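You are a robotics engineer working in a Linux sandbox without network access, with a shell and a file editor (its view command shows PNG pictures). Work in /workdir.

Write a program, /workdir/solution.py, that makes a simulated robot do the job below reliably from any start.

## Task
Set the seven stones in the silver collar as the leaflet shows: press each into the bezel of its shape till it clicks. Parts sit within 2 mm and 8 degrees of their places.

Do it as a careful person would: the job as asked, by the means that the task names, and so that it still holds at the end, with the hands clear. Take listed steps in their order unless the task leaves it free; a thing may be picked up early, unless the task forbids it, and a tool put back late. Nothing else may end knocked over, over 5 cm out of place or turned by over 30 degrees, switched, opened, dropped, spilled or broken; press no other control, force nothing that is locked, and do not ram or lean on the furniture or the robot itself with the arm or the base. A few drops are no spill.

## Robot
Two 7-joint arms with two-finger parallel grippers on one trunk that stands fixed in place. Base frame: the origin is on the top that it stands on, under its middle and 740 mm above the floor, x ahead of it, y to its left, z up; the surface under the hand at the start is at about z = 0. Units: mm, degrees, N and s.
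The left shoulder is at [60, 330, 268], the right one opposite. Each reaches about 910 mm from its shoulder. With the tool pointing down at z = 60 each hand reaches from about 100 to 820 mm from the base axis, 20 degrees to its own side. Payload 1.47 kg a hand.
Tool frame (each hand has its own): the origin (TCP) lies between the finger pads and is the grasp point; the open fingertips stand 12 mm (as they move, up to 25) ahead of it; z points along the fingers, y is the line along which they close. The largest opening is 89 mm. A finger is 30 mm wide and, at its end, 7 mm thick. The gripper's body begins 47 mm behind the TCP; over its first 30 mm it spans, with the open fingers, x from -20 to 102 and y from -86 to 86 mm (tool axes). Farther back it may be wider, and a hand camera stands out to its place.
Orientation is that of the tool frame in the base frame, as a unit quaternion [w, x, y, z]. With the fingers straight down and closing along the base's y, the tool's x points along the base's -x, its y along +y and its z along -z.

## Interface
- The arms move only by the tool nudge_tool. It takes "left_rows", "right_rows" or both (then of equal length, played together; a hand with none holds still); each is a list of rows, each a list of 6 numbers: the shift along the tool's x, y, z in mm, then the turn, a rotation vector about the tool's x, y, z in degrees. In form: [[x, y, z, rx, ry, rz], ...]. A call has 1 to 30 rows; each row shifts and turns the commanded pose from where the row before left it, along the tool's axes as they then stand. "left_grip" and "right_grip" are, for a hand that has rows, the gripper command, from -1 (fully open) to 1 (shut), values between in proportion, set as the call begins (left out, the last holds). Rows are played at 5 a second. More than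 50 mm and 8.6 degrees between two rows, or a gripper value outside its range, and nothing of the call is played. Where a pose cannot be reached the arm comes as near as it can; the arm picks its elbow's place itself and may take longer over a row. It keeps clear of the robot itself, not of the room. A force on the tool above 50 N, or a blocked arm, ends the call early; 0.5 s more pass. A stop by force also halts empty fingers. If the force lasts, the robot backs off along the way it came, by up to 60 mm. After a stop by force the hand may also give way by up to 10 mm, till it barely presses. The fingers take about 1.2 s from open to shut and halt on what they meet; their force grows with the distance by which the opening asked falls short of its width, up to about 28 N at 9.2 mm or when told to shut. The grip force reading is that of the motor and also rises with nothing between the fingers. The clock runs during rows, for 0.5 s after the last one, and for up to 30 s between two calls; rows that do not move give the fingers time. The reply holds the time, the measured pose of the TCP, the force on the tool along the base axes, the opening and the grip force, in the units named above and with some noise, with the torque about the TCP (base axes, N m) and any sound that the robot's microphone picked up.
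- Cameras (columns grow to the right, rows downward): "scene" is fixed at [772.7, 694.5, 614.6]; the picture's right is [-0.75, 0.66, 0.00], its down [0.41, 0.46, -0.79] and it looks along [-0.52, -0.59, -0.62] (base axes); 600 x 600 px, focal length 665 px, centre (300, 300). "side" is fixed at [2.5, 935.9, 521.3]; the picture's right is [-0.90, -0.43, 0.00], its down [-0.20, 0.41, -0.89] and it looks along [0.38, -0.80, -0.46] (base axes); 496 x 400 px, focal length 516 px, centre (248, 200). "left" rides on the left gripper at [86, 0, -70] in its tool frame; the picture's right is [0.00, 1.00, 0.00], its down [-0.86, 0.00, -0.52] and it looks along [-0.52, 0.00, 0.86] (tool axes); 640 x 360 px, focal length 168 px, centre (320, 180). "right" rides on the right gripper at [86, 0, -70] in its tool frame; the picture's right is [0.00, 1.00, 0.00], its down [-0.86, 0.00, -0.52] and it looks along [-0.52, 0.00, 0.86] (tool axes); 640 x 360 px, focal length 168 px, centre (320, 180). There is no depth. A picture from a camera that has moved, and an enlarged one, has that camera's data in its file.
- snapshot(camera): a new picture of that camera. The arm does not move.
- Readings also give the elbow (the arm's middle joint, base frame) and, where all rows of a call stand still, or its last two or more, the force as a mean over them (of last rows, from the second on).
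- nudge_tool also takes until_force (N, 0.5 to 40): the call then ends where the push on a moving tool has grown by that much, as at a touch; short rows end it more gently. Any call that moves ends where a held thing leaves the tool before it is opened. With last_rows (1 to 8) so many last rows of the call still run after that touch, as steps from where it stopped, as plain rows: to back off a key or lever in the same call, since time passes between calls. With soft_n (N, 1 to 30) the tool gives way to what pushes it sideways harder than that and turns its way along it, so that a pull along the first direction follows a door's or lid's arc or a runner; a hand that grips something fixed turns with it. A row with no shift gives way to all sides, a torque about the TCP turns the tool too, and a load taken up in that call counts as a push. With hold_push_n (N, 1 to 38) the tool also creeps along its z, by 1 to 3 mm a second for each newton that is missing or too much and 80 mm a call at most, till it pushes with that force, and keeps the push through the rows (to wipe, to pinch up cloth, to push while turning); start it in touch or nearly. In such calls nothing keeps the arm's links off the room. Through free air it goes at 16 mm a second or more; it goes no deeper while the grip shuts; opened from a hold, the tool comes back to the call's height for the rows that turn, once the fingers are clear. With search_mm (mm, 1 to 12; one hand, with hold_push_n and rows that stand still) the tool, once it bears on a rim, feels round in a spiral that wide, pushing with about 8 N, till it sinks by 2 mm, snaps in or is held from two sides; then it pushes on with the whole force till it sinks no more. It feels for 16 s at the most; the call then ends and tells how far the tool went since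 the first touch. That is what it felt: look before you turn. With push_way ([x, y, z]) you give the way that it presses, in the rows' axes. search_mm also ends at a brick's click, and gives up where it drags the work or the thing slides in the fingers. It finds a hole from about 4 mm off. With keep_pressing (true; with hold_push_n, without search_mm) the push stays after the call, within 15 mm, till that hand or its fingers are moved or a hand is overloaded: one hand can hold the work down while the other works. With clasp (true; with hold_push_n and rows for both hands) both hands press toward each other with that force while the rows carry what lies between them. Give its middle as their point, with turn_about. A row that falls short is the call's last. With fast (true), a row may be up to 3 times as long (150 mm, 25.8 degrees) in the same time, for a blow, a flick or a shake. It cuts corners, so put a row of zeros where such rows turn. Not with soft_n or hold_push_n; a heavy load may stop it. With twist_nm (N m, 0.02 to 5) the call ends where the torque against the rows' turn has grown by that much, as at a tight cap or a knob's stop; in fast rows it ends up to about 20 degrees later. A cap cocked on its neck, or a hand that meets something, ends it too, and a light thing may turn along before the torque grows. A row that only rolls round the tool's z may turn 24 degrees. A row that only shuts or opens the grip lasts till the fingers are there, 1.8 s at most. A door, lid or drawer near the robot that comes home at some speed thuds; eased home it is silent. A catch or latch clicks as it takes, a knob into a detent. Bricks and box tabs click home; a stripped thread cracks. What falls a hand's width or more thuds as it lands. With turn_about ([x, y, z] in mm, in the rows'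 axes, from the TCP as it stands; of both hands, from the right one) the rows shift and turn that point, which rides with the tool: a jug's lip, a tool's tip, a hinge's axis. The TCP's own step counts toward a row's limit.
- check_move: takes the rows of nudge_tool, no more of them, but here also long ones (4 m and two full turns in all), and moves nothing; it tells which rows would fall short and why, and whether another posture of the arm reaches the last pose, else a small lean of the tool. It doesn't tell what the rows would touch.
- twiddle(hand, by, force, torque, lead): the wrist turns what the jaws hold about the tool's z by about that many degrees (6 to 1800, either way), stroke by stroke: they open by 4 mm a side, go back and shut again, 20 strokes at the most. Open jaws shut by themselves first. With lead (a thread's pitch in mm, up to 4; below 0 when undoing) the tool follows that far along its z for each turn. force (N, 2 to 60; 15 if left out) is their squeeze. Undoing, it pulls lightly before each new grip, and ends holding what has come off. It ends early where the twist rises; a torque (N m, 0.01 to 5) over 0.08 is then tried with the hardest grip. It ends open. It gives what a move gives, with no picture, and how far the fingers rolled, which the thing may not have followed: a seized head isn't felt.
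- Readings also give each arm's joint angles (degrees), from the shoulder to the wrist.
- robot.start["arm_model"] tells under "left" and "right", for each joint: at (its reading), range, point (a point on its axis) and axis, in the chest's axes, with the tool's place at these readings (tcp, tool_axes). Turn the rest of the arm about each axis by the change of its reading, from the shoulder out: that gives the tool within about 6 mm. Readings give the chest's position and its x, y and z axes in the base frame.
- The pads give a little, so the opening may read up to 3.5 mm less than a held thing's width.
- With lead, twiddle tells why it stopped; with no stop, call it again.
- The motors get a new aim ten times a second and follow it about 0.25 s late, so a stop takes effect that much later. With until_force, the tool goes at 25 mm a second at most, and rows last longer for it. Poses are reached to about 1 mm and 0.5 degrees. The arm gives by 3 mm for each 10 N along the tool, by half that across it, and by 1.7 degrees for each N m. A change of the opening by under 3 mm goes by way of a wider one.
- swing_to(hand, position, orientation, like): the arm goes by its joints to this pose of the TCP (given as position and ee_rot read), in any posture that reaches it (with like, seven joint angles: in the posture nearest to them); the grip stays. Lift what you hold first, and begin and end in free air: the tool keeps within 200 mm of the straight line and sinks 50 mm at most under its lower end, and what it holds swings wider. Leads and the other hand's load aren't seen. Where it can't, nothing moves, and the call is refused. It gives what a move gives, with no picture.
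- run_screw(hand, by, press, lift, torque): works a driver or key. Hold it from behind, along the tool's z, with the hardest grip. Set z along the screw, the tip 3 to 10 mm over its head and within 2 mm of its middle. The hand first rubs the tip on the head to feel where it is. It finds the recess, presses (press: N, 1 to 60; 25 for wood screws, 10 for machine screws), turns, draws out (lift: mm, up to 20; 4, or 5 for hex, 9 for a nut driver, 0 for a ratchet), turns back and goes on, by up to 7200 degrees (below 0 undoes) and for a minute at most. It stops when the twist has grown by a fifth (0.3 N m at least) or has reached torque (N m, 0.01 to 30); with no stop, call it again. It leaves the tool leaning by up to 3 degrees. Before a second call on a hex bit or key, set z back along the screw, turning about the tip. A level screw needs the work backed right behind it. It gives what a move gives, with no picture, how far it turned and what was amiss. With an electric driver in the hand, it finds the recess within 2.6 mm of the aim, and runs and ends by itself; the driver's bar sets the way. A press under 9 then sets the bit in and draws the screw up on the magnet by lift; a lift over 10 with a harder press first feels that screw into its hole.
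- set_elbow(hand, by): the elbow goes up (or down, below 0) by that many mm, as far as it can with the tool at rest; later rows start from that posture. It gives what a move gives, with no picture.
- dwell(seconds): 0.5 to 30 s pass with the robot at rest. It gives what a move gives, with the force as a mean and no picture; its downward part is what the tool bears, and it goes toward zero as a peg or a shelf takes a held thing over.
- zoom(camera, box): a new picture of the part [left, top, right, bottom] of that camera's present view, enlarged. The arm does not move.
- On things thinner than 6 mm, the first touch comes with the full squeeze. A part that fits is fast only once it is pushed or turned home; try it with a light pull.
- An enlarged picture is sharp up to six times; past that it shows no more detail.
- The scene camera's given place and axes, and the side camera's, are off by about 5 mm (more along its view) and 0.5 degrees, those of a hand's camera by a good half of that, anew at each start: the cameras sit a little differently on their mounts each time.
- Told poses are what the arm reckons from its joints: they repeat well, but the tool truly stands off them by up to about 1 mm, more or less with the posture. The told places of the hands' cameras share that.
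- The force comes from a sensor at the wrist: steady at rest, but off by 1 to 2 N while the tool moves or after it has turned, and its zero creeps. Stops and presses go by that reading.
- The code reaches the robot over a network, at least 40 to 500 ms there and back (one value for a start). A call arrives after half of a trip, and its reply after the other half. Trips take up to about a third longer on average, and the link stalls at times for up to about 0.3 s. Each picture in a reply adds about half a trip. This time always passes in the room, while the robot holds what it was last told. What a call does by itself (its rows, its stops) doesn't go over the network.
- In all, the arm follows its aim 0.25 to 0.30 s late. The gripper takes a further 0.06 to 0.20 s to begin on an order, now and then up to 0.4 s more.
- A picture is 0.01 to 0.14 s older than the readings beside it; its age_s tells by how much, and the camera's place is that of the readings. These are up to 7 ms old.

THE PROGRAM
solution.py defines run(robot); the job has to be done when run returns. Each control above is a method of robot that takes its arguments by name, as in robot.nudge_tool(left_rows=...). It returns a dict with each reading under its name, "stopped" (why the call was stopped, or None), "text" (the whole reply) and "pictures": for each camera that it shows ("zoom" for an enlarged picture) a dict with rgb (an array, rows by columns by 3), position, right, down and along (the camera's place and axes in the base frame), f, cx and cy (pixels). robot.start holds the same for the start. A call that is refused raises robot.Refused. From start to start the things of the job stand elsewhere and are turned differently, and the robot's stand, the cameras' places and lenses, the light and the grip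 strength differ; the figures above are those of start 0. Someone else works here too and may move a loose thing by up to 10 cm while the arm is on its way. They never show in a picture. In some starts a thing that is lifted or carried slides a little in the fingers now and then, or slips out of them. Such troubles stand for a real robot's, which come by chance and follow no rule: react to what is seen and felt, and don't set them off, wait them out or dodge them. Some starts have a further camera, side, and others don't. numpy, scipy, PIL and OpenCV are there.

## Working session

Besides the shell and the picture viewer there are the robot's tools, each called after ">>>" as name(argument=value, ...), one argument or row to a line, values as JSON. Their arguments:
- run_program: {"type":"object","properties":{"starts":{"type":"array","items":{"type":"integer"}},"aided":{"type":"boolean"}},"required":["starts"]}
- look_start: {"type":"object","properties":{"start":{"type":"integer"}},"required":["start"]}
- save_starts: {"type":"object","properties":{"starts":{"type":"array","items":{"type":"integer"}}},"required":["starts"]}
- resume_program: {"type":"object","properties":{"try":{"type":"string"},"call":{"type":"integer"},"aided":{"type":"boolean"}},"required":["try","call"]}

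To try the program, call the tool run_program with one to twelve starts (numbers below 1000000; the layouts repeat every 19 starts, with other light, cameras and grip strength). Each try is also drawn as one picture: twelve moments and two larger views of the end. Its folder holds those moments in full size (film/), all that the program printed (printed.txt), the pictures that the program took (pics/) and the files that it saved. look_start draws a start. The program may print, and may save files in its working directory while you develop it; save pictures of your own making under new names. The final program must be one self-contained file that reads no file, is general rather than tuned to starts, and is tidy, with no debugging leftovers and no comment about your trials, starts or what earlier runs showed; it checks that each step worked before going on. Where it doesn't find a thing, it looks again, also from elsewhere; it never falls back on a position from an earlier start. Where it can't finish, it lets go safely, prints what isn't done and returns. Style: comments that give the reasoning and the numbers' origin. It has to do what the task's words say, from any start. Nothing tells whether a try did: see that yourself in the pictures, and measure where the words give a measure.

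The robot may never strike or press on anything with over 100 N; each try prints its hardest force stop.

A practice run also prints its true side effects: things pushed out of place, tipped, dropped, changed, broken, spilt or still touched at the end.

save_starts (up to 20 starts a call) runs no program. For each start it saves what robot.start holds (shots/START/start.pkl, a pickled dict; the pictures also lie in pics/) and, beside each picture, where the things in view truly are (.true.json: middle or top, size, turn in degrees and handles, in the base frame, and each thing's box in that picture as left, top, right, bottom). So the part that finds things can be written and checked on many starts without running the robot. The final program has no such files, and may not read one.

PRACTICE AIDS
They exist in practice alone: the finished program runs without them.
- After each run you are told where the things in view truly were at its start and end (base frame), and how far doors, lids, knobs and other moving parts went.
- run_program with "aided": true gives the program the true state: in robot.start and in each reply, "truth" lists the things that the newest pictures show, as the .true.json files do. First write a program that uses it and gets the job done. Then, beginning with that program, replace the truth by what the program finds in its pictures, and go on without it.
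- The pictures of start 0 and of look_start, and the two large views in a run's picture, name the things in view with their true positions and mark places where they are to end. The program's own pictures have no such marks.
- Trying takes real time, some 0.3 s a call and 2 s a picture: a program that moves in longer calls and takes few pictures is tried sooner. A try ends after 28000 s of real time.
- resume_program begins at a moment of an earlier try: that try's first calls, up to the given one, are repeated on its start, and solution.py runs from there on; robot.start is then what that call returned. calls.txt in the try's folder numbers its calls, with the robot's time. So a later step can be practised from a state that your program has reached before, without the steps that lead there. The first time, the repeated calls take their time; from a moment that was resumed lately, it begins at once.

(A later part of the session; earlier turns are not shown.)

```bash
cd /workdir && cat src/3_arm.py
```

```text
# ---------------------------------------------------------------- the workplace

@dataclass(eq=False)
class Stone:
    """A loose stone: where it was last seen, how well, and how often it was tried there."""
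    kind: str
    middle: np.ndarray
    weight: float = np.inf
    tries: int = 0


class Site:
    """What stands where, and a map of heights over the table with a cell for each mm."""
    CORNER, CELLS = np.array([-200, -1000]), (1300, 2000)

    def __init__(self, collar, leaflet, shoulders):
        self.collar = self.board = collar       # the collar has a little play on its board
        self.leaflet, self.shoulders = leaflet, shoulders
        self.filled, self.stones = [], []
        self.misses = []        # the tool's poses in grasps that failed
        self.mats = np.zeros(self.CELLS, np.float32)
        self.heights = None
        self.redraw()

    def free_seats(self, kind):
        return [seat for seat in SEATS if seat.kind == kind and seat not in self.filled]

    def seat_under(self, kind, pose):
        """The free seat in which a stone lies, if any: nowhere else so near can it lie flat and low."""
        for seat in self.free_seats(kind):
            off = inv(self.collar @ seat.pose) @ pose
            if norm(off[:2, 3]) < 8 and off[2, 3] < RIM / 2 and tilt_of(off) < 8:
                return seat
        return None

    def set_stones(self):
        return [place(self.collar, seat.stone) for seat in self.filled]

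    def in_reach(self, point):
        return point[0] > -30 and min(norm(point[:2] - shoulder) for shoulder in self.shoulders) < 900

    def on_board(self, point, margin):
        local = place(inv(self.board), point)[:2]
        return bool(np.all((local > BOARD.min(0) - margin) & (local < BOARD.max(0) + margin)))

    def board_block(self):
        return place(self.board, np.vstack([at_height(BOARD, -FLOOR), at_height(BOARD, 0)]))

    def cells(self, points):
        index = np.round(np.asarray(points)[..., :2] - self.CORNER).astype(int)
        index = np.clip(index, 0, np.array(self.CELLS) - 1)
        return index[..., 0], index[..., 1]

    def note_stones(self, views, near=None):
        """Bring the list of loose stones up to date, everywhere or only around a point."""
        fresh = []
        for kind, middle, weight in sorted((found for view in views for found in spot_stones(view, self)),
                                           key=lambda found: -found[2]):
            if near is not None and norm(middle - near) > 170:      # farther off, the view is too flat
                continue
            # Two stones are never closer than a round one is wide.
            same = [stone for stone in fresh + self.stones if stone.kind == kind and norm(stone.middle - middle) < 17]
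            stone = same[0] if same else Stone(kind, middle)
            if stone not in fresh:
                stone.middle, stone.weight = middle, weight
                fresh.append(stone)
        unseen = [stone for stone in self.stones if stone not in fresh]
        self.stones = fresh + [stone for stone in unseen if near is None or norm(stone.middle - near) > 70
                               or not any(view.shows(stone.middle) for view in views)]

    def note_mats(self, views, stone):
        """Tell mat from bare table around a stone, and fill in what the stone hides."""
        span = np.arange(-45, 46)
        points = lattice(span, span, [MAT_TOP / 2]) + np.r_[np.round(stone.middle[:2]), 0]
        mat = table = 0
        for view in views:
            own = cv2.dilate(view.stone_mask(stone.kind).astype(np.uint8), None,
                             iterations=int(2 * view.scale_at(stone.middle)) + 1) > 0
            pixels = view.project(points)
            mat = mat + np.nan_to_num(view.read(view.likeness(PAPER, .12) * ~own, pixels))
            table = table + np.nan_to_num(view.read(view.likeness(TABLE, .12) * ~own, pixels))
        lead = (mat - table).reshape(len(span), -1)
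        lead = cv2.GaussianBlur(lead, (0, 0), 1) + .1 * cv2.GaussianBlur(lead, (0, 0), 7)
        self.mats[self.cells(points)] = MAT_TOP * (lead.ravel() > 0)

    def redraw(self, without=None):
        """Draw the height map anew, leaving out the stone that is being handled."""
        plate = np.minimum(PLATE, [DISC_MIDDLE[0] + 2, np.inf])
        shapes = [(place(self.board, at_height(outline, 0)), top) for outline, top in (
            (BOARD, BOARD_TOP), (plate, FLOOR), (DISC_MIDDLE + (DISC_RADIUS + 6) * NORMALS, DISC_TOP),
            (PINS[0], FLOOR + RIM), (PINS[1], FLOOR + RIM))]
        shapes += [(place(self.collar, seat.wall), FLOOR + RIM) for seat in SEATS]
        shapes += [(place(self.collar, seat.stone), FLOOR + TOP) for seat in self.filled]
        shapes += [(stone.middle[:2] + (np.ptp(OUTLINE[stone.kind][:, 0]) / 2 + 3) * NORMALS, stone.middle[2] + 10)
                   for stone in self.stones if stone is not without]
        self.heights = self.mats.copy()
        for points, top in sorted(shapes, key=lambda shape: shape[1]):
            corners = np.stack(self.cells(points)[::-1], 1).astype(np.int32)
            cv2.fillConvexPoly(self.heights, cv2.convexHull(corners), float(top))

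    def headroom(self, points):
        """The least height of these points over what lies beneath them."""
        return (points[:, 2] - self.heights[self.cells(points)]).min()

    def ground_around(self, body):
        """The heights around each of a body's points; edges in the map may be 3 off."""
        return np.array([self.heights[self.cells(body[:, :2] + 3 * way)] for way in NORMALS[::6]])

    def misfit_to_ground(self, body):
        """How far a body surely floats over, or is sunk in, the ground."""
        ground = self.ground_around(body)
        floating, sunk = (body[:, 2] - ground.max(0)).min(), (ground.min(0) - body[:, 2]).max()
        seats = place(self.collar, [seat.pose[:3, 3] for seat in SEATS])
        in_bezel = norm(seats - body.mean(0), axis=1).min() < 16    # the map has the bezels solid
        return max(floating, sunk - RIM * in_bezel, 0)

    def height_over_ground(self, body):
        """The height of a body's lowest point over the level that it seems to rest on; 0 if none."""
        gap = min(body[:, 2].min() - np.unique(self.ground_around(body)), key=abs)
        return gap if abs(gap) < 3.5 else 0

    def leaflet_gap(self, points):
        x, y, z = place(inv(self.leaflet), points).T
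        before = (z * LEAFLET_RUN - x * LEAFLET_TOP) / np.hypot(LEAFLET_RUN, LEAFLET_TOP)
        section = np.max([before, -x, x - LEAFLET_DEPTH, z - LEAFLET_TOP, 0 * x], 0)
        return np.hypot(section, np.maximum(abs(y) - LEAFLET_HALF, 0)).min()

    def clear_of_robot(self, points):
        """Whether the points keep off the arms' columns and the post between them."""
        low = points[points[:, 2] < 330]
        girth = np.interp(low[:, 2], [15, 50], [72, 88])    # as near as the robot itself lets the hand come
        columns = [(shoulder, girth) for shoulder in self.shoulders] + [(0, 50)]
        return all(np.all(norm(low[:, :2] - axis, axis=1) > radius) for axis, radius in columns)


# ---------------------------------------------------------------- the arms

STILL = [[0.0] * 6]


class Link:
    """The robot's controls, and a count of what its microphone has heard.

    A stone snaps into its bezel, and pops if it comes loose again.
    """

    def __init__(self, robot):
        self.robot = robot
        self.snaps = self.pops = 0

    def call(self, control, **arguments):
        try:
            reply = getattr(self.robot, control)(**arguments)
        except self.robot.Refused as refusal:
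            raise Setback(f"the robot refused: {refusal}") from refusal
        heard = str(reply.get("heard", ""))
        self.snaps += heard.count("snap") + heard.count("click")
        self.pops += heard.count("pop")
        return reply

    @property
    def clicked(self):
        return self.snaps > self.pops

    def count_anew(self):
        self.snaps = self.pops = 0


class Arm:
    """One arm: its readings, its camera, and paths that keep off the things on the table.

    Paths are straight in the arm's own terms (reach, swing about the shoulder, height,
    roll of the camera away from outward, two tilts). So the hand goes round the arm's
    column, and the wrist never rolls through its stop, which lies toward the shoulder.
    """

    def __init__(self, link, side):
        start = link.robot.start
        self.call, self.side, self.reply = link.call, side, start
        self.grasp = None
        model = start["arm_model"][side]
        chest = np.eye(4)
        chest[:3] = np.c_[np.transpose(start["chest axes"]), start["chest position"]]
        self.zero, self.limits = np.array(model["at"]), np.array(model["range"])
        self.points, self.axes = place(chest, model["point"]), np.array(model["axis"]) @ chest[:3, :3].T
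        self.zero_tool = self.pose
        self.shoulder = self.points[0, :2]
        self.roll_sign = -np.sign(self.axes[6] @ self.zero_tool[:3, 2])
        self.berth = 0      # how far it may swing out of the other arm's way
        self.lens = View(start["pictures"][side])
        # The camera's told place on the tool, and the correction that calibration finds for it.
        self.camera, self.mount = inv(self.pose) @ self.lens.pose, np.eye(4)
        self.table_tint = self.find_table_tint(self.lens)

    @staticmethod
    def find_table_tint(view):
        """The table is the greenest large surface below the hand."""
        pixels = view.project(lattice(np.arange(100, 600, 10), np.arange(-420, 420, 10), [0]))
        tints = np.stack([view.read(view.tint[..., c], pixels) for c in range(3)], 1)
        tints = tints[np.isfinite(tints[:, 0])]
        paleness = tints[:, 0] + tints[:, 1]
        return np.median(tints[paleness < np.percentile(paleness, 10) + .12], 0)

    def note_room(self, view):
        """The arm swings outward only over more table: past its edge there may be a wall."""
        beside = lattice(np.arange(100, 500, 10), [self.shoulder[1] + 180 * np.sign(self.shoulder[1])], [0])
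        if np.mean(view.read(view.likeness(TABLE), view.project(beside)) > .4) > .3:
            self.berth = 25

    # Readings

    @property
    def pose(self):
        w, x, y, z = self.reply[self.side + "_ee_rot"]
        return frame(self.reply[self.side + "_position"], Rotation.from_quat([x, y, z, w]).as_rotvec(degrees=True))

    @property
    def joints(self):
        return np.array(self.reply[self.side + "_joint angles"], float)

    @property
    def opening(self):
        return self.reply[self.side + "_grip_width"]

    @property
    def holding(self):
        return self.grasp is not None and self.opening > TOP - 2     # no stone is thinner than it is high

    def look(self, points):
        """A new picture, enlarged to hold these points; it is sharp up to six times."""
        size = np.array(self.lens.hidden.shape[::-1])
        pixels = np.clip(self.lens.pixels(place(inv(self.pose @ self.camera @ self.mount), points)), 0, size)
        half = size / 2 * np.clip((np.ptp(pixels, axis=0) / size).max(), 1 / 6, .9)
        middle = np.clip((pixels.min(0) + pixels.max(0)) / 2, half, size - half)
        reply = self.call("zoom", camera=self.side, box=np.r_[middle - half, middle + half].round(2).tolist())
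        view = View(reply["pictures"]["zoom"], self.table_tint, self.mount)
        view.hidden = view.cover([place(self.pose, block) for block in finger_blocks(self.opening)])
        return view

    # Planning

    def to_terms(self, pose):
        out = pose[:2, 3] - self.shoulder
        local = level(0, 0, 0, -bearing(out)) @ pose
        tilt = turn_onto([0, 0, -1], local[:3, 2])
        return np.r_[norm(out), bearing(out), pose[2, 3], bearing((frame(turn=-tilt) @ local)[:, 0]), tilt[:2]]

    def from_terms(self, terms):
        reach, swing, z, roll, *tilt = terms
        return level(*self.shoulder, 0, swing) @ frame((reach, 0, z), (*tilt, 0)) @ level(0, 0, 0, roll) @ DOWN

    def aloft(self, reach=280, swing=0, roll=90):
        """A pose far above all that stands on the table, by default the one to rest in.

        The angles count away from the other arm, the swing from the arm's berth.
        """
        side = np.sign(self.shoulder[1])
        return self.from_terms([reach, side * (self.berth + swing), 420, side * roll, 0, 0])

    @staticmethod
    def easy_lean(reach):
        """Upright, the elbow is folded at a reach of 235 and straight at 700; beyond, the hand leans."""
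        return .235 * max(260 - reach, 0) - min(.28 * max(reach - 680, 0), 50)

    def strain(self, pose):
        """How awkward a pose is, in degrees of lean or their worth; infinite if out of the question."""
        reach, _, _, roll, *tilt = self.to_terms(pose)
        if abs(roll) > 150 or norm(tilt) > 64:
            return np.inf
        return norm(np.subtract(tilt, [0, self.easy_lean(reach)])) + (roll / 30) ** 2

    def links(self, joints):
        """The joints' points and axes and the tool's pose at these angles."""
        moved, points, axes = np.eye(4), [], []
        for point, axis, angle in zip(self.points, self.axes, joints - self.zero):
            points.append(place(moved, point))
            axes.append(moved[:3, :3] @ axis)
            joint = frame(turn=axis * angle)
            joint[:3, 3] = point - joint[:3, :3] @ point
            moved = moved @ joint
        return np.array(points), np.array(axes), moved @ self.zero_tool

    def posture(self, pose, joints, site):
        """The angles near these that give the pose with the elbow up; None if strained or unclear."""
        for _ in range(12):
            points, axes, tool = self.links(joints)
            turn = cv2.Rodrigues(pose[:3, :3] @ tool[:3, :3].T)[0].ravel()
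            miss = np.r_[(pose[:3, 3] - tool[:3, 3]) / 200, turn]     # 200 mm weigh as one radian
            if norm(miss) < .005:
                break
            slope = np.vstack([np.cross(axes, tool[:3, 3] - points).T / 200, axes.T])
            back = slope.T @ inv(slope @ slope.T + 1e-3 * np.eye(6))
            relax = -.1 * np.radians(joints) * [0, 0, 1, 0, 0, 0, 0]
            change = back @ miss + relax - back @ slope @ relax
            joints = joints + np.degrees(change) * min(1, .4 / abs(change).max())
        else:
            return None
        if np.any(joints < self.limits[:, 0] + 6) or np.any(joints > self.limits[:, 1] - 6):
            return None
        wrist = place(pose, [0, 0, -247])
        spine = np.vstack([np.linspace(points[3], points[4], 8), np.linspace(wrist, points[6], 3)])
        return joints if site.leaflet_gap(spine) > 75 else None     # the links are up to 60 in radius

    def follow(self, poses, joints, site, hand, headroom):
        """The angles after going through these poses; None if the arm can't, or the hand's points touch."""
        for pose in poses:
            points = place(pose, hand)
            if site.leaflet_gap(points) < 8 or site.headroom(points) < headroom or not site.clear_of_robot(points):
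                return None
        for pose in poses:
            joints = self.posture(pose, joints, site)
            if joints is None:
                break
        return joints

    def easy_joints(self, terms):
        """The angles at this swing and roll with the elbow up and the hand upright at mid reach."""
        return np.array([terms[1] * np.sign(self.axes[0, 2]), -10, 0, 143, 0, 47, terms[3] * self.roll_sign])

    def can_hold(self, pose, site, hand, headroom):
        """A quick test of one pose, come to from an easy upright one."""
        terms = self.to_terms(pose)
        easy = np.r_[380, terms[1], 150, terms[3], 0, 0]
        joints = self.easy_joints(terms)
        halfway = self.posture(self.from_terms((easy + terms) / 2), joints, site)
        return self.follow([pose], joints if halfway is None else halfway, site, hand, headroom) is not None

    def stretch(self, corners):
        """Poses along straight lines between terms, well within a row (50 mm, 8.6 degrees) of each other."""
        poses = []
        for a, b in zip(corners, corners[1:]):
            coarse = [self.from_terms(terms) for terms in np.linspace(a, b, 7)]
            steps = np.array([step_between(p, q) for p, q in zip(coarse, coarse[1:])])
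            pace = 25 if self.grasp else 40
            count = 6 * max(norm(steps[:, :3], axis=1).max() / pace, norm(steps[:, 3:], axis=1).max() / 8)
            poses += [self.from_terms(terms) for terms in np.linspace(a, b, int(count) + 2)[1:]]
        return poses

    def route(self, start, goal, joints, site, hand):
        """A clear path and the angles at its end, or None: direct, else drawn in and then also higher."""
        a, b = self.to_terms(start), self.to_terms(goal)
        ways = [[]]
        for z in (0, 150, 340):
            near_a, near_b = (np.r_[290, end[1], max(end[2], z), end[3], 0, 0] for end in (a, b))
            over_a, over_b = (np.r_[end[:2], max(end[2] + 30, z), end[3:]] for end in (a, b))
            ways += [[over_a, over_b], [near_a], [near_b], [near_a, near_b]]
        for way in ways:
            poses = self.stretch([a, *way, b])
            end = self.follow(poses, joints, site, hand, 4)
            if end is not None:
                return poses, end
        return None

    def rows_for(self, poses):
        """Rows count from the measured pose, so that the arm's steady lag of about 1 drops out of short moves."""
        return [step_between(a, b).tolist() for a, b in zip([self.pose] + poses, poses)]

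    def confirms(self, poses):
        """Whether the robot itself finds all these poses in reach."""
        picks = np.unique(np.linspace(0, len(poses) - 1, 30).round().astype(int))
        with suppress(Setback):
            reply = self.call("check_move", **{self.side + "_rows": self.rows_for([poses[i] for i in picks])})
            return "fall short" not in reply["text"]
        return False

    # Moving

    def nudge(self, rows, opening=None, **options):
        """Play rows. Returns whether they were played to the end."""
        if opening is not None:
            options[self.side + "_grip"] = float(np.clip(1 - 2 * opening / OPEN, -1, 1))
        self.reply = self.call("nudge_tool", **{self.side + "_rows": rows}, **options)
        if self.grasp and not self.holding:
            raise Setback(f"the {self.grasp.kind} stone is no longer in the fingers")
        return not self.reply["stopped"]

    def distance_to(self, pose):
        return norm(self.pose[:3, 3] - pose[:3, 3])

    def travel(self, poses, opening=None):
        for first in range(0, len(poses), 29):
            part = poses[first:first + 29]
            if not self.nudge(self.rows_for(part) + STILL, opening) or self.distance_to(part[-1]) > 10:
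                raise Setback(f"the {self.side} arm did not get there ({self.reply['stopped'] or 'out of reach'})")

    def line(self, goal, pace=20):
        step = step_between(self.pose, goal)
        count = int(max(norm(step[:3]) / pace, norm(step[3:]) / 6)) + 1
        return [self.pose @ frame(step[:3] * i / count, step[3:] * i / count) for i in range(1, count + 1)]

    def feel_to(self, goal):
        """Go slowly, ending at a touch (5 N is clear of the sensor's noise). Returns whether it got about there."""
        return self.nudge(self.rows_for(self.line(goal, 3.5)) + STILL, until_force=5) or self.distance_to(goal) < 2

    def press(self, force, **options):
        self.nudge(STILL * 8, hold_push_n=force, **options)

    def let_go(self):
        """Open just enough to be free of the stone: there may be other stones close by."""
        self.grasp = None
        self.nudge(STILL, self.opening + RELEASE)

    def rise(self, z=80):
        if self.pose[2, 3] < z - 3:
            self.travel(self.line(withdrawn(self.pose, z - self.pose[2, 3])))

    def raise_elbow(self):
        """As the hand rolls, the arm lets its elbow sag to one side, where there may be a wall."""
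        points = self.links(self.joints)[0]
        across = heading(bearing(points[4, :2] - self.shoulder) + 90)
        if abs((points[3, :2] - self.shoulder) @ across) > 45:
            with suppress(Setback):
                self.reply = self.call("set_elbow", hand=self.side, by=150)

    def soar(self, goal):
        """Go to a pose aloft while the room is still unknown: elbow up, then straight up."""
        self.raise_elbow()
        start = self.to_terms(self.pose)
        start[3] = self.roll_sign * self.joints[6] + wrap(start[3] - self.roll_sign * self.joints[6])
        above = np.r_[start[:2], max(start[2], 360), start[3:]]
        self.travel(self.stretch([start, above, self.to_terms(goal)]), OPEN)

    def untwist(self):
        """Take the easy posture again; only for a hand that is aloft."""
        self.reply = self.call("swing_to", hand=self.side, position=self.reply[self.side + "_position"],
                               orientation=self.reply[self.side + "_ee_rot"],
                               like=self.easy_joints(self.to_terms(self.pose)).tolist())

    def go(self, goal, site, opening=OPEN):
        """Go there by a clear path. Returns False, with the hand unmoved, if there is none."""
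        self.raise_elbow()
        hand = self.grasp.points() if self.grasp else hand_points(opening)
        found = self.route(self.pose, goal, self.joints, site, hand)
        if found is None or not self.confirms(found[0]):
            return False
        self.travel(found[0], None if self.grasp else opening)
        return True

    def must_go(self, goal, site, opening=OPEN):
        if not self.go(goal, site, opening):
            raise Setback(f"the {self.side} arm finds no clear path")
```

```bash
cd /workdir && cat src/2_vision.py src/hooks.py
```

```text
# ---------------------------------------------------------------- pictures
# A pixel's tint is (log red/green, log blue/green, log green), less that of the
# green table in the same camera. That takes out the camera's and the light's cast.

TABLE, PAPER, WOOD, VELVET, SILVER = (0, 0), (.25, .02), (.33, -.17), (.12, .24), (.22, .08)
STONE_TINT = {      # each limit lies about halfway between the stone and its nearest background
    "teardrop": lambda red, blue: (red < -.16) & (blue > -.12) & (blue < .36),
    "oval": lambda red, blue: (red > .55) & (blue > -.1 - .3 * red),
    "square": lambda red, blue: (blue > .43) & (red < .35),
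    "round": lambda red, blue: (red > .36) & (blue < -.36) & (blue < -.1 - .4 * red),
}


class View:
    """A picture, its camera, and a mask of what is known to stand in the way."""

    def __init__(self, picture, table_tint=0, mount=np.eye(4)):
        told = np.eye(4)
        told[:3] = np.stack([picture[key] for key in ("right", "down", "along", "position")], 1)
        self.pose = told @ mount
        self.from_base = inv(self.pose)
        self.f, self.centre = picture["f"], np.array([picture["cx"], picture["cy"]]) - .5
        smooth = cv2.GaussianBlur(np.asarray(picture["rgb"], np.float32), (0, 0), .7)
        red, green, blue = np.log(smooth + 6).transpose(2, 0, 1)    # + 6 calms the grain in the dark
        self.tint = np.dstack([red - green, blue - green, green]) - np.float32(table_tint)
        self.hidden = np.zeros(red.shape, bool)

    def pixels(self, in_camera):
        return self.centre + self.f * in_camera[..., :2] / np.maximum(in_camera[..., 2:], 1)

    def project(self, points):
        return self.pixels(place(self.from_base, points))

    def scale_at(self, point):
        """Pixels per mm there."""
        return self.f / max(place(self.from_base, point)[2], 1)

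    def rays(self, pixels):
        flat = (np.asarray(pixels, float) - self.centre) / self.f
        rays = flat @ self.pose[:3, :2].T + self.pose[:3, 2]
        return rays / norm(rays, axis=-1, keepdims=True)

    def cover(self, bodies):
        """The pixels that these convex bodies cover."""
        mask = np.zeros(self.hidden.shape, np.uint8)
        for body in bodies:
            points = place(self.from_base, body)
            front, back = points[points[:, 2] > 10], points[points[:, 2] <= 10, None]
            if len(front):      # cut off what lies behind the lens
                cut = back + (front - back) * ((10 - back) / (front - back + 1e-9))[..., 2:]
                corners = self.pixels(np.vstack([front, *cut])).round().astype(np.int32)
                cv2.fillConvexPoly(mask, cv2.convexHull(corners), 1)
        return mask > 0

    def read(self, image, pixels):
        """The image's values at these pixels; nan where hidden or outside the picture."""
        image = np.where(self.hidden, np.nan, image)
        return map_coordinates(image, [pixels[..., 1], pixels[..., 0]], order=1, cval=np.nan)

    def shows(self, point):
        return bool(np.isfinite(self.read(self.tint[..., 2], self.project([point])))[0])

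    def likeness(self, tint, tolerance=.09):
        return np.exp(-np.square(self.tint[..., :2] - tint).sum(-1) / tolerance ** 2)

    def stone_mask(self, kind):
        return STONE_TINT[kind](self.tint[..., 0], self.tint[..., 1]) & ~self.hidden


def best_match(views, patches, origin, xs, ys, yaws):
    """Search a level thing's pose about origin, coarse to fine. Returns it and its score.

    A patch is (points on the thing, the tint to be seen there, a weight).
    """
    maps = [[view.likeness(tint) for view in views] for _, tint, _ in patches]
    axes = [np.asarray(axis, float) for axis in (xs, ys, yaws)]
    for _ in range(3):
        tried = lattice(*axes)
        poses = np.array([origin @ level(x, y, 0, yaw) for x, y, yaw in tried])
        score = 0
        for (points, _, weight), images in zip(patches, maps):
            moved = points @ poses[:, :3, :3].transpose(0, 2, 1) + poses[:, None, :3, 3]
            seen = np.hstack([view.read(image, view.project(moved)) for view, image in zip(views, images)])
            # What is mostly out of sight must not win by a few lucky points.
            score = score + weight * np.nansum(seen, 1) / np.maximum(np.isfinite(seen).sum(1), len(points))
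        best = np.argmax(score)
        axes = [at + (axis[1] - axis[0]) * np.linspace(-1.5, 1.5, 9) for at, axis in zip(tried[best], axes)]
    return poses[best], score[best]


def find_board(views):
    """The collar's rough pose, from the pattern of velvet, wood and silver; or None."""
    grid = lattice(np.arange(60, 900, 5), np.arange(-700, 700, 5), [BOARD_TOP])
    velvet = np.fmax.reduce([view.read(view.likeness(VELVET), view.project(grid)) for view in views])
    share = cv2.blur(np.nan_to_num(velvet).reshape(-1, 280), (40, 40)).ravel()
    cloth = lattice(np.arange(-34, 178, 14), np.arange(-98, 99, 14))
    silver = ((norm((cloth - PLATE.mean(0)) / np.ptp(PLATE, axis=0), axis=1) < .5)
              & (norm(cloth - DISC_MIDDLE, axis=1) > DISC_RADIUS) & (cloth[:, 0] < DISC_MIDDLE[0]))
    patches = [(at_height(cloth[silver], 0), SILVER, 1), (at_height(cloth[~silver], 0), VELVET, 1),
               (lattice(np.arange(-25, 170, 15), [-119, 119], [-4]), WOOD, 1)]
    found = []
    for _ in range(3):      # the room holds other bluish surfaces too
        x, y, _ = grid[np.argmax(share)]
        share[norm(grid[:, :2] - [x, y], axis=1) < 200] = 0
        middle = np.r_[BOARD.mean(0), 0]
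        centred = [(points - middle, tint, weight) for points, tint, weight in patches]
        near = np.arange(-36, 37, 9)
        pose, score = best_match(views, centred, frame((x, y, FLOOR)), near, near, np.arange(0, 360, 6))
        found.append((score, pose @ frame(-middle)))
    score, pose = max(found, key=lambda item: item[0])
    return pose if score > 1.2 else None


def find_leaflet(views, collar):
    """The leaflet's pose behind the collar: paper inside its lower edges, none outside; or None."""
    def border(inset):
        foot = [(inset, y) for y in np.linspace(-200, 200, 15)]
        sides = [(up, side * (LEAFLET_HALF - inset)) for side in (1, -1) for up in (15, 40, 65, 90)]
        slope = np.array([LEAFLET_RUN, 0, LEAFLET_TOP]) / np.hypot(LEAFLET_RUN, LEAFLET_TOP)
        return np.array([(slope * up if up > 0 else np.array([up, 0, 0])) + [0, y, 0] for up, y in foot + sides])

    patches = [(border(4), PAPER, 1), (border(-5), PAPER, -1), (border(18), TABLE, -1)]
    pose, score = best_match(views, patches, raised(collar, -FLOOR), np.arange(150, 381, 10),
                             np.arange(-260, 261, 13), np.arange(-28, 29, 4))
    return pose if score > .35 else None


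def spot_stones(view, site):
    """All blobs of a stone's colour and size: (kind, middle, how telling the sighting is)."""
    known = [place(site.leaflet, LEAFLET)]     # it has stones printed on it
    known += [place(site.collar, np.vstack([seat.stone, seat.wall])) for seat in site.filled]
    free = ~view.cover(known)
    plain = np.maximum(view.likeness(TABLE, .13), view.likeness(PAPER, .13))
    eye, found = view.pose[:3, 3], []
    for kind, outline in OUTLINE.items():
        mask = (view.stone_mask(kind) & free).astype(np.uint8)
        if kind == "round":     # the bezels have its colour, but are thin
            size = int(np.clip(5 * view.scale_at(site.collar[:3, 3]), 2, 25)) | 1
            thick = cv2.morphologyEx(mask, cv2.MORPH_OPEN, cv2.getStructuringElement(cv2.MORPH_ELLIPSE, (size, size)))
            mask = np.where(view.cover([site.board_block()]), thick, mask)
        _, _, stats, middles = cv2.connectedComponentsWithStats(mask)
        for count, middle in zip(stats[1:, cv2.CC_STAT_AREA], middles[1:]):
            ray = view.rays(middle)
            if count < 6 or ray[2] > -.25:
                continue
            point = eye + ray * (FLOOR + 7 - eye[2]) / ray[2]
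            on_board = site.on_board(point, -3)
            if not on_board:
                point = eye + ray * (9 - eye[2]) / ray[2]
            area = count / view.scale_at(point) ** 2 * (ray @ view.pose[:3, 2])
            size = area / cv2.contourArea(outline.astype(np.float32))
            around = view.read(plain, view.project(at_height(point[:2] + 30 * NORMALS, 2)))
            if .35 < size < 2.4 and site.in_reach(point) and (on_board or np.mean(around > .4) > .25):
                found.append((kind, point, np.sqrt(count) * min(size, 1)))
    return found


# ---------------------------------------------------------------- fitting outlines

EDGE_NOISE = .15    # mm: about a pixel of an enlarged hand picture
FIXED = 1e-3        # the spread of an unknown that is to stay as it is
FREE, SLIDING = [3, 3, 3, 10, 10, 10], [3, 3, FIXED, FIXED, FIXED, 6]


def gold_edge(red, blue, _light):
    """Along lines that lead outward: where yellow ends."""
    return -gaussian_filter1d(np.clip(red - blue, 0, 1.1), 2, order=1)


def stone_edge(kind):
    def strength(red, blue, light):
        """Along lines that lead outward: sharp changes, with none of the stone's colour beyond.

        Colour alone won't do: the polished walls mirror what they stand on.
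        """
        change = norm([gaussian_filter1d(c, 1.5, order=1) for c in (red, blue, .5 * light)], axis=0)
        own = STONE_TINT[kind](red, blue)
        beyond = np.cumsum(own[:, ::-1], 1)[:, ::-1]
        return change / (1 + np.square(beyond / 8))
    return strength


def find_edges(view, body, to_camera, reach, strength):
    """Points on a convex body's outline, their normals, and the edges found within reach of them."""
    flat = view.pixels(place(to_camera, body))
    hull = cv2.convexHull(flat.astype(np.float32), returnPoints=False)[:, 0]
    hull = np.r_[hull, hull[0]]
    scale = view.f / max(place(to_camera, body.mean(0))[2], 30)
    sides = np.diff(flat[hull], axis=0)
    run = np.r_[0, np.cumsum(norm(sides, axis=1))]
    stops = np.linspace(0, run[-1], 64, endpoint=False)
    points = np.stack([np.interp(stops, run, axis) for axis in body[hull].T], 1)
    normals = sides[np.searchsorted(run, stops, "right") - 1, ::-1] * [1, -1]
    normals /= norm(normals, axis=1, keepdims=True)
    offsets = np.arange(-reach * scale - 1, reach * scale + 1.1, .5)
    lines = view.pixels(place(to_camera, points))[:, None] + offsets[:, None] * normals[:, None]
    tints = np.array([view.read(view.tint[..., c], lines) for c in range(3)])
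    seen = np.isfinite(tints).all((0, 2))
    edges = strength(*np.nan_to_num(tints)) * np.exp(-.5 * np.square(offsets / offsets[0]))
    targets = lines[np.arange(len(lines)), edges.argmax(1)]
    # A line with no more than grain on it counts as a miss, far enough off to have no pull.
    faint = edges.max(1) < .008
    targets[faint] += 30 * scale * normals[faint]
    return points[seen], normals[seen] / scale, targets[seen]


def fit_edges(views, bodies, to_cameras, spread, reaches, strength):
    """Fit the unknowns x of to_cameras(x), the bodies' pose in each view, to the edges seen.

    Returns x and the share of the visible outline that then lies on an edge.
    """
    x = np.zeros(len(spread))
    for reach in reaches:
        found = [[np.concatenate(part) for part in zip(*(find_edges(view, body, pose, reach, strength)
                                                         for body in bodies))]
                 for view, pose in zip(views, to_cameras(x))]

        def misfit(x, found=found):
            return np.concatenate([((view.pixels(place(pose, points)) - targets) * normals).sum(1)
                                   for view, pose, (points, normals, targets) in zip(views, to_cameras(x), found)])

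        if len(misfit(x)) < 12:
            return x, 0
        noise = max(EDGE_NOISE, reach / 5)
        x = solve(lambda x: misfit(x) / noise, x, spread)
    return x, np.mean(abs(misfit(x)) < 2 * EDGE_NOISE)


def stone_blob(view, kind, near, site):
    """The convex outline of the stone that shows closest to that point, as rays; or None."""
    scale = view.scale_at(near)
    filled = view.cover(site.set_stones())
    mask = (view.stone_mask(kind) & ~filled).astype(np.uint8)
    # Closing mends highlights; opening removes the bezels and what they mirror.
    for operation, mm in ((cv2.MORPH_CLOSE, .6), (cv2.MORPH_OPEN, 5 if site.on_board(near, 0) else 1.5)):
        size = int(mm * scale) | 1
        mask = cv2.morphologyEx(mask, operation, cv2.getStructuringElement(cv2.MORPH_ELLIPSE, (size, size)))
    blobs = [blob[:, 0] for blob in cv2.findContours(mask, cv2.RETR_EXTERNAL, cv2.CHAIN_APPROX_NONE)[0]
             if cv2.contourArea(blob) > 90 * scale ** 2]
    if not blobs:
        return None
    blob = min(blobs, key=lambda blob: norm(blob.mean(0) - view.project(near)))
    return view.rays(cv2.convexHull(blob)[:, 0])


def rough_poses(views, blobs, kind):
    """The poses that best explain the blobs: one upright, one on its side, one upside down."""
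    eyes = [view.pose[:3, 3] for view in views]
    sights = [(blob.min(0) + blob.max(0)) / norm(blob.min(0) + blob.max(0)) for blob in blobs]
    across = [np.eye(3) - np.outer(sight, sight) for sight in sights]
    middle = np.linalg.solve(sum(across), sum(a @ eye for a, eye in zip(across, eyes)))
    cameras = [inv(frame(eye, turn_onto([0, 0, 1], sight))) for eye, sight in zip(eyes, sights)]

    def extents(points, eye):
        """How far the points' outline reaches along each of NORMALS, in mm at the stone."""
        return (points[:, :2] / points[:, 2:] @ NORMALS.T).max(0) * norm(middle - eye)

    seen = np.array([extents(blob @ camera[:3, :3].T, eye) for blob, camera, eye in zip(blobs, cameras, eyes)])
    body = BODY[kind] - MIDDLE

    def misfit(pose):
        gaps = np.array([extents(place(camera @ pose, body), eye) for camera, eye in zip(cameras, eyes)]) - seen
        shifts = gaps @ NORMALS * 2 / len(NORMALS)      # each view may be off as a whole
        return np.r_[(gaps - shifts @ NORMALS.T).ravel() / .4, 3 * shifts.ravel()]

    poses = []
    for tilts in ((0, 15, 30), (60, 90, 120), (155, 180)):
        tried = [frame(middle, np.r_[tilt * heading(way), 0]) @ level(0, 0, 0, spin) for tilt in tilts
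                 for way in np.linspace(0, 360, 1 + int(18 * np.sin(np.radians(tilt))), endpoint=False)
                 for spin in range(0, SYMMETRY[kind], 15)]
        start = min(tried, key=lambda pose: np.log1p(np.square(misfit(pose) / 2)).sum())
        x = solve(lambda x: misfit(start @ frame(x[:3], x[3:])), np.zeros(6), [5, 5, 5, 15, 15, 15])
        poses.append(start @ frame(x[:3], x[3:]) @ frame(-MIDDLE))
    return poses


def refine_stone(views, kind, pose, spread, reaches, body=None):
    """Fit a stone's pose to its edges; spread is the doubt in its place (base axes) and turn (its own)."""
    def moved(x):
        return frame(x[:3]) @ pose @ frame(MIDDLE, x[3:6]) @ frame(-MIDDLE)

    def to_cameras(x):      # the arm's own error differs a little from view to view
        return [view.from_base @ frame(slack) @ moved(x) for view, slack in zip(views, x[6:].reshape(-1, 3))]

    slack = [.08 if len(views) > 1 else FIXED] * 3 * len(views)
    spread = [*spread[:5], FIXED if kind == "round" else spread[5], *slack]
    x, share = fit_edges(views, [BODY[kind] if body is None else body], to_cameras, spread, reaches, stone_edge(kind))
    return moved(x), share


def recheck_stone(view, kind, pose, may_turn=True):
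    """Correct a stone's place and heading from one picture; None if it isn't about there."""
    pose, share = refine_stone([view], kind, pose, SLIDING if may_turn else SLIDING[:5] + [FIXED], (3, 2, 1.2, .7, .7))
    return pose if share > .45 else None


def recheck_collar(view, collar, seat):
    """Correct the collar's pose from the bezels around this one; None if they aren't about there."""
    def moved(x):
        return collar @ seat.pose @ level(x[0], x[1], 0, x[2]) @ inv(seat.pose)

    fits = [fit_edges([view], [other.wall for other in SEATS], lambda x: [view.from_base @ moved(x)],
                      [5, 5, 3], reaches + (1.5, .8, .8), gold_edge) for reaches in ((2.5,), (8, 6, 4, 2.5))]
    x, share = max(fits, key=lambda fit: fit[1])
    return moved(x) if share > .45 else None


def measure_stone(views, kind, near, site):
    """The full pose of the stone seen near that point from two or more sides; or None."""
    blobs = [stone_blob(view, kind, near, site) for view in views]
    if any(blob is None for blob in blobs):
        return None
    sight = np.mean([view.pose[:3, 3] for view in views], 0) - near
    fits = []

    def lowered(pose, height):      # along the line of sight: distance is what pictures tell worst
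        return frame(-height * sight / sight[2]) @ pose

    def consider(pose, spread, bonus, body=None):
        pose, share = refine_stone(views, kind, pose, spread, (3, 2, 1.2, .7, .7), body)
        misfit = site.misfit_to_ground(place(pose, BODY[kind]))
        fits.append((share + bonus - .08 * max(misfit - 1, 0), share, pose))
        return pose

    # The bonuses: stones mostly lie flat, tilt only across an edge, and are seldom overturned.
    upright, on_side, overturned = rough_poses(views, blobs, kind)
    grounds = np.unique(site.ground_around(place(upright, BODY[kind])))
    upright = consider(upright, FREE, 0 if len(grounds) > 1 else -.2)
    for ground in grounds:
        flat = level(*place(upright, MIDDLE) - MIDDLE, bearing(upright[:, 0]))
        if abs(flat[2, 3] - ground) < 8:
            consider(lowered(flat, flat[2, 3] - ground), SLIDING, .08)
    for pose in (on_side, overturned):
        consider(pose, FREE, -.12)
    for seat in site.free_seats(kind):
        if norm(place(site.collar @ seat.pose, MIDDLE) - near) < 14:
            # In its bezel a stone's foot is hidden; a round one merges with the gold.
            shown = (np.vstack([BODY[kind], place(inv(seat.pose), seat.wall)]) if kind == "round"
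                     else np.maximum(BODY[kind], [-np.inf, -np.inf, RIM]))
            consider(site.collar @ seat.pose, SLIDING, .2, shown)
    _, share, pose = max(fits, key=lambda fit: fit[0])
    global FITS; FITS = fits #DBG
    return lowered(pose, site.height_over_ground(place(pose, BODY[kind]))) if share > .45 else None




# ======== development hooks
import pickle as _pk, time as _time, traceback as _tb, os as _os
np.set_printoptions(precision=2, suppress=True, linewidth=200)
_LOG = open('log.txt', 'w'); _S = {'truth': {}, 't': 0, 'n': 0, 'rec': [], 'data': []}
def log(*a): print(f"[{_S['n']} {_S['t']:.0f}s]", *a, file=_LOG, flush=True)
def _strip(r):
    r = dict(r); r['pictures'] = {c: dict(p, rgb=cv2.imencode('.png', np.asarray(p['rgb']))[1]) for c, p in r.get('pictures', {}).items()}
    return r
class _Rec:
    def __init__(s, robot):
        s._r = robot; s.start = robot.start; s.Refused = robot.Refused; _S['rec'].append(('start', {}, _strip(s.start))); _S['truth'] = s.start.get('truth') or []; _S['truth0'] = _S['truth']
    def __getattr__(s, name):
        def call(**k):
            _S['n'] += 1
            try: r = getattr(s._r, name)(**k)
            except s.Refused as e:
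                log('REFUSED', name, e); _S['rec'].append((name, k, str(e))); raise
            _S['rec'].append((name, k, _strip(r))); _S['t'] = r.get('time', _S['t'])
            if r.get('pictures'): _S['truth'] = r.get('truth') or []
            if name == 'check_move':
                if 'fall short' in r['text']: log('  check:', r['text'][:200])
            elif name != 'zoom':
                h = 'left' if 'left_rows' in k or k.get('hand') == 'left' else 'right'
                ex = {a[:5]: (b.split('): ')[-1][:48] if isinstance(b, str) else b) for a, b in r.items() if not (a.startswith(('left_', 'right_', 'stopped ')) or a in ('text', 'truth', 'pictures', 'time', 'chest position', 'chest axes') or 'allow' in a) and b is not None}
                log('   .', name[:5], h[0], len(k.get(h + '_rows', [])), {a: round(b, 2) for a, b in k.items() if isinstance(b, (int, float))} or '', r[h + '_position'], 'F', r[h + '_ft_force'], 'w', r[h + '_grip_width'], 'q', [round(x) for x in r[h + '_joint angles']], ex or '')
            elif r.get('heard'): log('heard', r['heard'])
            return r
        return call
def _true(name, p=None, key='truth'):
    c = [t for t in _S[key] if name in t['name']]
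    return min(c, key=lambda t: 0 if p is None else norm(np.array(t['centre']) - p)) if c else None
def _cmp(kind, T):
    c = place(T, [-5 if kind == 'teardrop' else 0, 0, 6.3]); t = _true(kind, c)
    s = f'{kind} {c} yaw {bearing(T[:, 0]):.1f} tilt {tilt_of(T):.1f}'
    if t: s += f" | err {c - t['centre']} dyaw {0 if kind == 'round' else wrap(bearing(T[:, 0]) - t['yaw'] - (45 if kind == 'square' else 90), SYMMETRY[kind]):.1f} truetilt {t['tilt']}"
    return s
_vi = View.__init__
def _vinit(s, picture, *a):
    _vi(s, picture, *a); s.n = _S['n']; s.args = a; s.rgb = picture['rgb']
View.__init__ = _vinit
def _wrap(owner, name, after):
    g = globals() if owner is None else None
    f = g[name] if g else getattr(owner, name, None)
    if f is None: return
    def w(*a, **k):
        t0 = _time.process_time()
        try: r = f(*a, **k)
        except Setback as e:
            log('SETBACK in', name, e); raise
        _S['cpu'] = round(_time.process_time() - t0, 1); after(r, *a, **k); return r
    if g: g[name] = w
    else: setattr(owner, name, w)
_wrap(None, 'best_match', lambda r, *a: log('  match', r[0][:3, 3], round(bearing(r[0][:, 0]), 1), round(r[1], 2), 'cpu', _S['cpu']))
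def _lf(r, *a):
    t = _true('leaflet', key='truth0')
    if t and r is not None: log('leaflet err', place(r, [96.5, 0, 133]) - t['centre'], round(wrap(bearing(r[:, 0]) - 90 - t['yaw']), 1))
_wrap(None, 'find_leaflet', _lf)
_wrap(None, 'fit_edges', lambda r, v, b, t, s, re, st: log('  gold' if st is gold_edge else '    edges', r[0][:9 if st is gold_edge else 6], round(r[1], 2)))
def _ms(r, views, kind, near, site):
    log('STONE', _cmp(kind, r) if r is not None else (kind, near, None), 'cpu', _S['cpu'])
    i, j = site.cells(near)
    _S['data'].append(dict(views=[(v.n, v.args, np.packbits(v.hidden)) for v in views], kind=kind, near=near.copy(), truth=_true(kind, near), collar=site.collar, leaflet=site.leaflet, filled=[SEATS.index(s) for s in site.filled], result=r))
_wrap(None, 'measure_stone', _ms)
def _ns(r, site, *a, **k):
    out = []
    for s in site.stones:
        t = _true(s.kind, s.middle) ; out.append(f"{s.kind[:2]}({s.middle[0]:.0f},{s.middle[1]:.0f}) w{s.weight:.0f}" + (f" e{norm(s.middle - t['centre']):.0f}" if t else ''))
    log('stones', len(out), ', '.join(out))
_wrap(Site, 'note_stones', _ns)
_wrap(Job, 'calibrate', lambda r, job, arm: log('calib', r, arm.side, job.site.collar[:3, 3], round(bearing(job.site.collar[:, 0]), 2), step_between(np.eye(4), arm.mount)))
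def _g(g): return f"hold {step_between(DOWN, g.hold)} w {g.width} open {g.opening} tooltilt {180 - tilt_of(g.tool):.0f}"
_wrap(None, 'plan_setting', lambda r, k, p, arm, s: log('PLAN set', arm.side, r and (_g(r[0]), SEATS.index(r[1]), 'roll', round(arm.to_terms(r[0].tool)[3])), 'cpu', _S['cpu']))
_wrap(None, 'plan_laying', lambda r, k, p, arm, s: log('PLAN lay', arm.side, r and (_g(r[0]), arm.to_terms(r[0].tool), arm.to_terms(r[1])), 'cpu', _S['cpu']))
def _fe(r, v, b, t, s, re, st): _S['share'] = round(r[1], 2)
_wrap(None, 'fit_edges', _fe)
def _rs(r, view, kind, pose, **k):
    log('RECHECK', None if r is None else (step_between(inv(_S["tool"]) @ pose, inv(_S["tool"]) @ r)[5].round(1), _S["tool"][:3, :3].T @ (r - pose)[:3, 3], _cmp(kind, r)), _S['share'])
    _S['data'].append(dict(views=[(view.n, view.args, np.packbits(view.hidden))], kind=kind, pose=pose, result=r, tool=_S["tool"], truth=_true(kind, pose[:3, 3])))
_wrap(None, 'recheck_stone', _rs)
_wrap(Job, 'press_home', lambda r, job, stone, pose, seat: log('SET', seat.kind, SEATS.index(seat)))
_wrap(Job, 'line_up', lambda r, job, seat: log('goal', r[:3, 3]))
_wrap(Job, 'advance', lambda *a: None)
_wrap(Job, 'inspect', lambda r, job: log('inspect', r))
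_wrap(Arm, 'look', lambda r, arm, p: _S.update(tool=arm.pose))
#MORE
_run = run
def run(robot):
    t0 = _time.time()
    try: _run(_Rec(robot))
    except Exception: log('CRASH', _tb.format_exc()); print('CRASH')
    log('end real', round(_time.time() - t0), 'cpu', round(_time.process_time()))
    _pk.dump((_S['rec'], _S['data']), open('rec.pkl', 'wb'))
```

```bash
cd /workdir && cat dev/lib.py dev/t2.py dev/build.sh; dev/lg 13 5 50 115 | cut -c1-220
```

```text
import pickle,sys,glob,numpy as np,cv2
sys.path.insert(0,'/workdir/dev')
from sheet import sheet
exec(''.join(open(f).read() for f in sorted(glob.glob('/workdir/src/[1-9]_*.py'))))
np.set_printoptions(precision=2,suppress=True,linewidth=200)
def load(run,start='*'):
    d=glob.glob(f'/workdir/runs/{int(run):03d}_start{start}')[0]
    rec,data=pickle.load(open(d+'/rec.pkl','rb'))
    return rec,data
def pic(rec,n,c='zoom'):
    p=dict(rec[n][2]['pictures'][c]);p['rgb']=cv2.imdecode(p['rgb'],1);return p
class Fake:
    def __init__(s,start): s.start=pickle.load(open(f'/workdir/shots/{start}/start.pkl','rb'))

def tool(r,h):
    w,x,y,z=r[h+'_ee_rot'];return frame(r[h+'_position'],Rotation.from_quat([x,y,z,w]).as_rotvec(degrees=True))
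def views_of(rec,d):
    out=[]
    for n,args,hid in d['views']:
        p=pic(rec,n);v=View(p,*args);v.rgb=p['rgb'];v.n=n;v.hidden=np.unpackbits(hid).reshape(360,640)>0;out.append(v)
    return out
def draw(v,bodies,im=None,c=(255,255,255)):
    im=v.rgb.copy() if im is None else im
    for b in bodies: cv2.polylines(im,[cv2.convexHull((v.project(b)*16).round().astype(np.int32))],True,c,1,cv2.LINE_AA,4)
    return im
# offline planning over all layouts with true poses
from lib import *
import json,time
from col import truth
Arm.confirms=lambda s,p:True;Arm.raise_elbow=lambda s:None
for st in map(int,sys.argv[1:]) if sys.argv[1:] else range(19):
    T=truth(st); T=list(T.values()) if isinstance(T,dict) else T
    R=Fake(st);arms=[Arm(Link(R),'left'),Arm(Link(R),'right')]
    c=[t for t in T if 'collar' in t['name']][0];l=[t for t in T if 'leaflet' in t['name']][0]
    collar=level(*c['centre'][:2],24,c['yaw']+90)@frame((-61.5,0,0));leaf=level(*l['centre'][:2],0,l['yaw']+90)@frame((-96.5,0,0))
    site=Site(collar,leaf,[a.shoulder for a in arms])
    mats=[level(*t['centre'],t['yaw']) for t in T if 'mat' in t['name']]
    for m in mats: cv2.fillConvexPoly(site.mats,cv2.convexHull(np.stack(site.cells(place(m,lattice([-70,70],[-70,70],[0])))[::-1],1).astype(np.int32)),5.)
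    P={}
    for t in T:
        k=t['name'].split()[0]
        if k in SYMMETRY:
            s=Stone(k,np.array(t['centre']));site.stones.append(s)
            turn=(0,0,0)
            if t['tilt']:
                m=min(mats,key=lambda m:norm(m[:3,3]-s.middle));loc=place(inv(m),s.middle);i=np.argmax(abs(loc[:2]));o=m[:3,i]*np.sign(loc[i]);turn=np.cross([0,0,1],o)*t['tilt']
            p=frame(s.middle,turn)@level(0,0,0,t['yaw']+(45 if k=='square' else 90))@frame((5 if k=='teardrop' else 0,0,-6.3))
            site.redraw(without=s);P[s]=raised(p,-site.height_over_ground(place(p,BODY[k])))
    job=Job(R);job.arms=arms;job.site=site
    out=[]
    for a in arms:
        for terms in ((280, 0, 90), (380, -60, 0), (280, 0, 0), (500, -35, -60)):
            if not a.can_hold(a.aloft(*terms),site,hand_points(OPEN),0):out.append(f'NOALOFT{terms}')
    for s in sorted(P,key=lambda s:list(SYMMETRY).index(s.kind)):
        a=min(arms,key=lambda a:norm(a.shoulder-s.middle[:2]));job.arm=a
        def trav(poses,opening=None,a=a):
            j=a.joints
            for p in poses:
                jj=a.posture(p,j,site);j=j if jj is None else jj
            a.reply=dict(a.reply);a.reply[a.side+'_position']=poses[-1][:3,3];a.reply[a.side+'_ee_rot']=np.roll(Rotation.from_matrix(poses[-1][:3,:3]).as_quat(),1);a.reply[a.side+'_joint angles']=j
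        a.travel=trav;a.travel(a.stretch([a.to_terms(a.pose),a.to_terms(a.aloft())]));a.reply[a.side+"_joint angles"]=a.posture(a.aloft(),a.easy_joints(a.to_terms(a.aloft())),site)
        t0=time.time()
        try: r1=job.hover(s);r2=job.hover(s,r1)
        except Setback as e: out.append('NOVIEW')
        pl=plan_setting(s.kind,P[s],a,site);tag='set'
        if not pl: pl=plan_laying(s.kind,P[s],a,site);tag='LAY'
        if pl:
            g=pl[0];out.append(f"{s.kind[:2]} {tag} l{180-tilt_of(g.hold):.0f} {time.time()-t0:.1f}s")
        else: out.append(f'{s.kind[:2]} NONE {s.middle} {time.time()-t0:.1f}s')
        site.stones.remove(s);site.filled.append(pl[1] if tag=='set' else site.free_seats(s.kind)[0])
    print(st,' | '.join(out),flush=True)
cd /workdir; cat src/[1-9]_*.py | grep -v "#DBG" > solution.py
[ "$1" = final ] || cat src/hooks.py >> solution.py
python3 -m py_compile solution.py
python3 dev/lint.py
[50 93s] PLAN set right (hold [ -0. 0. -29.72 0. 0. 0. ] w 26.9 open 36.9 tooltilt 0, 0, roll, -4) cpu 0.0
[51 96s] . r 1 {right: 0.17} [163.4, -8.9, 80.3] F [0.2, 0.6, -0.1] w 36.8 q [42, -11, 31, 155, 10, 35, -46] 
[53 99s] . r 7 {right: 0.17} [167.2, -22.7, 69.5] F [0.1, 0.6, 0.0] w 36.8 q [36, -12, 36, 157, 13, 33, -5] 
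[54 99s] RECHECK ((0.1), ([-0.01, 0.03, 0. ]), teardrop [165.35 -27.44 6.3 ] yaw 66.8 tilt 0.0 | err [-0.65 -0.44 0.3 ] dyaw 0.8 truetilt 0) 1.0
[55 103s] . r 11 {until_force: 5} [167.0, -23.2, 34.7] F [0.3, -0.1, 0.1] w 36.8 q [34, -3, 38, 159, 5, 24, 0] 
[56 104s] . r 3 {until_force: 5} [167.2, -22.8, 29.4] F [-0.1, -0.3, 0.3] w 36.8 q [33, -2, 38, 158, 2, 23, 2] 
[57 106s] . r 1 {right: 1.0} [167.2, -22.8, 29.5] F [0.0, -0.6, 0.9] w 26.8 q [33, -2, 38, 158, 2, 23, 2] 
[58 108s] . r 5 [166.9, -22.4, 75.2] F [0.0, -0.2, -0.5] w 0.0 q [37, -13, 36, 157, 14, 34, -6] 
[58 108s] SETBACK in advance the teardrop stone is no longer in the fingers
[59 109s] . r 1 {right: 0.89} [166.9, -22.4, 75.0] F [0.0, 0.0, -0.4] w 4.0 q [36, -13, 36, 157, 13, 34, -6] 
[60 110s] . r 2 [167.1, -22.7, 80.3] F [-0.2, -0.1, -0.3] w 4.0 q [37, -14, 36, 157, 14, 36, -6] 
[62 112s] . r 6 {right: -1.0} [179.1, -17.2, 79.6] F [0.0, 0.1, -0.3] w 88.4 q [30, -12, 41, 155, 14, 36, 28] 
[63 112s] stones 7 te(215,-28) w42 e4, ov(491,326) w13 e4, sq(151,222) w12 e6, ov(457,-139) w11 e5, ro(372,451) w11 e5, ro(361,320) w9 e5, sq(333,-126) w7 e5
[63 112s] SETBACK in advance the teardrop stone is not where it was expected
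[65 115s] . r 3 {right: -1.0} [228.9, -21.7, 80.0] F [-0.2, 0.0, -0.1] w 88.4 q [24, -9, 39, 152, 9, 35, 32] 
[66 115s] stones 7 te(215,-28) w37 e4, sq(337,-127) w28 e2, ov(491,326) w13 e4, sq(151,222) w12 e6, ov(457,-139) w11 e5, ro(372,451) w11 e5, ro(361,320) w9 e5
[69 120s] . r 12 {right: -1.0} [211.6, -14.2, 79.8] F [-0.1, -0.2, -0.4] w 88.4 q [34, -8, 31, 152, 8, 35, -44] 
[70 120s] STONE teardrop [214.38 -30.57 6.23] yaw 83.7 tilt 179.6 | err [-0.62 0.43 0.23] dyaw -179.3 truetilt 180 cpu 0.3
[70 120s] PLAN set right None cpu 0.0
[110 120s] PLAN lay right None cpu 1.7
[110 120s] SETBACK in advance the right hand finds no grip on the teardrop stone
[112 139s] . r 7 {right: -1.0} [202.9, -19.4, 79.8] F [-0.2, -0.3, -0.2] w 88.4 q [39, -10, 27, 154, 8, 35, -84] 
[113 139s] stones 7 te(214,-28) w36 e5, sq(337,-127) w28 e2, ov(491,326) w13 e4, sq(151,222) w12 e6, ov(457,-139) w11 e5, ro(372,451) w11 e5, ro(361,320) w9 e5
```

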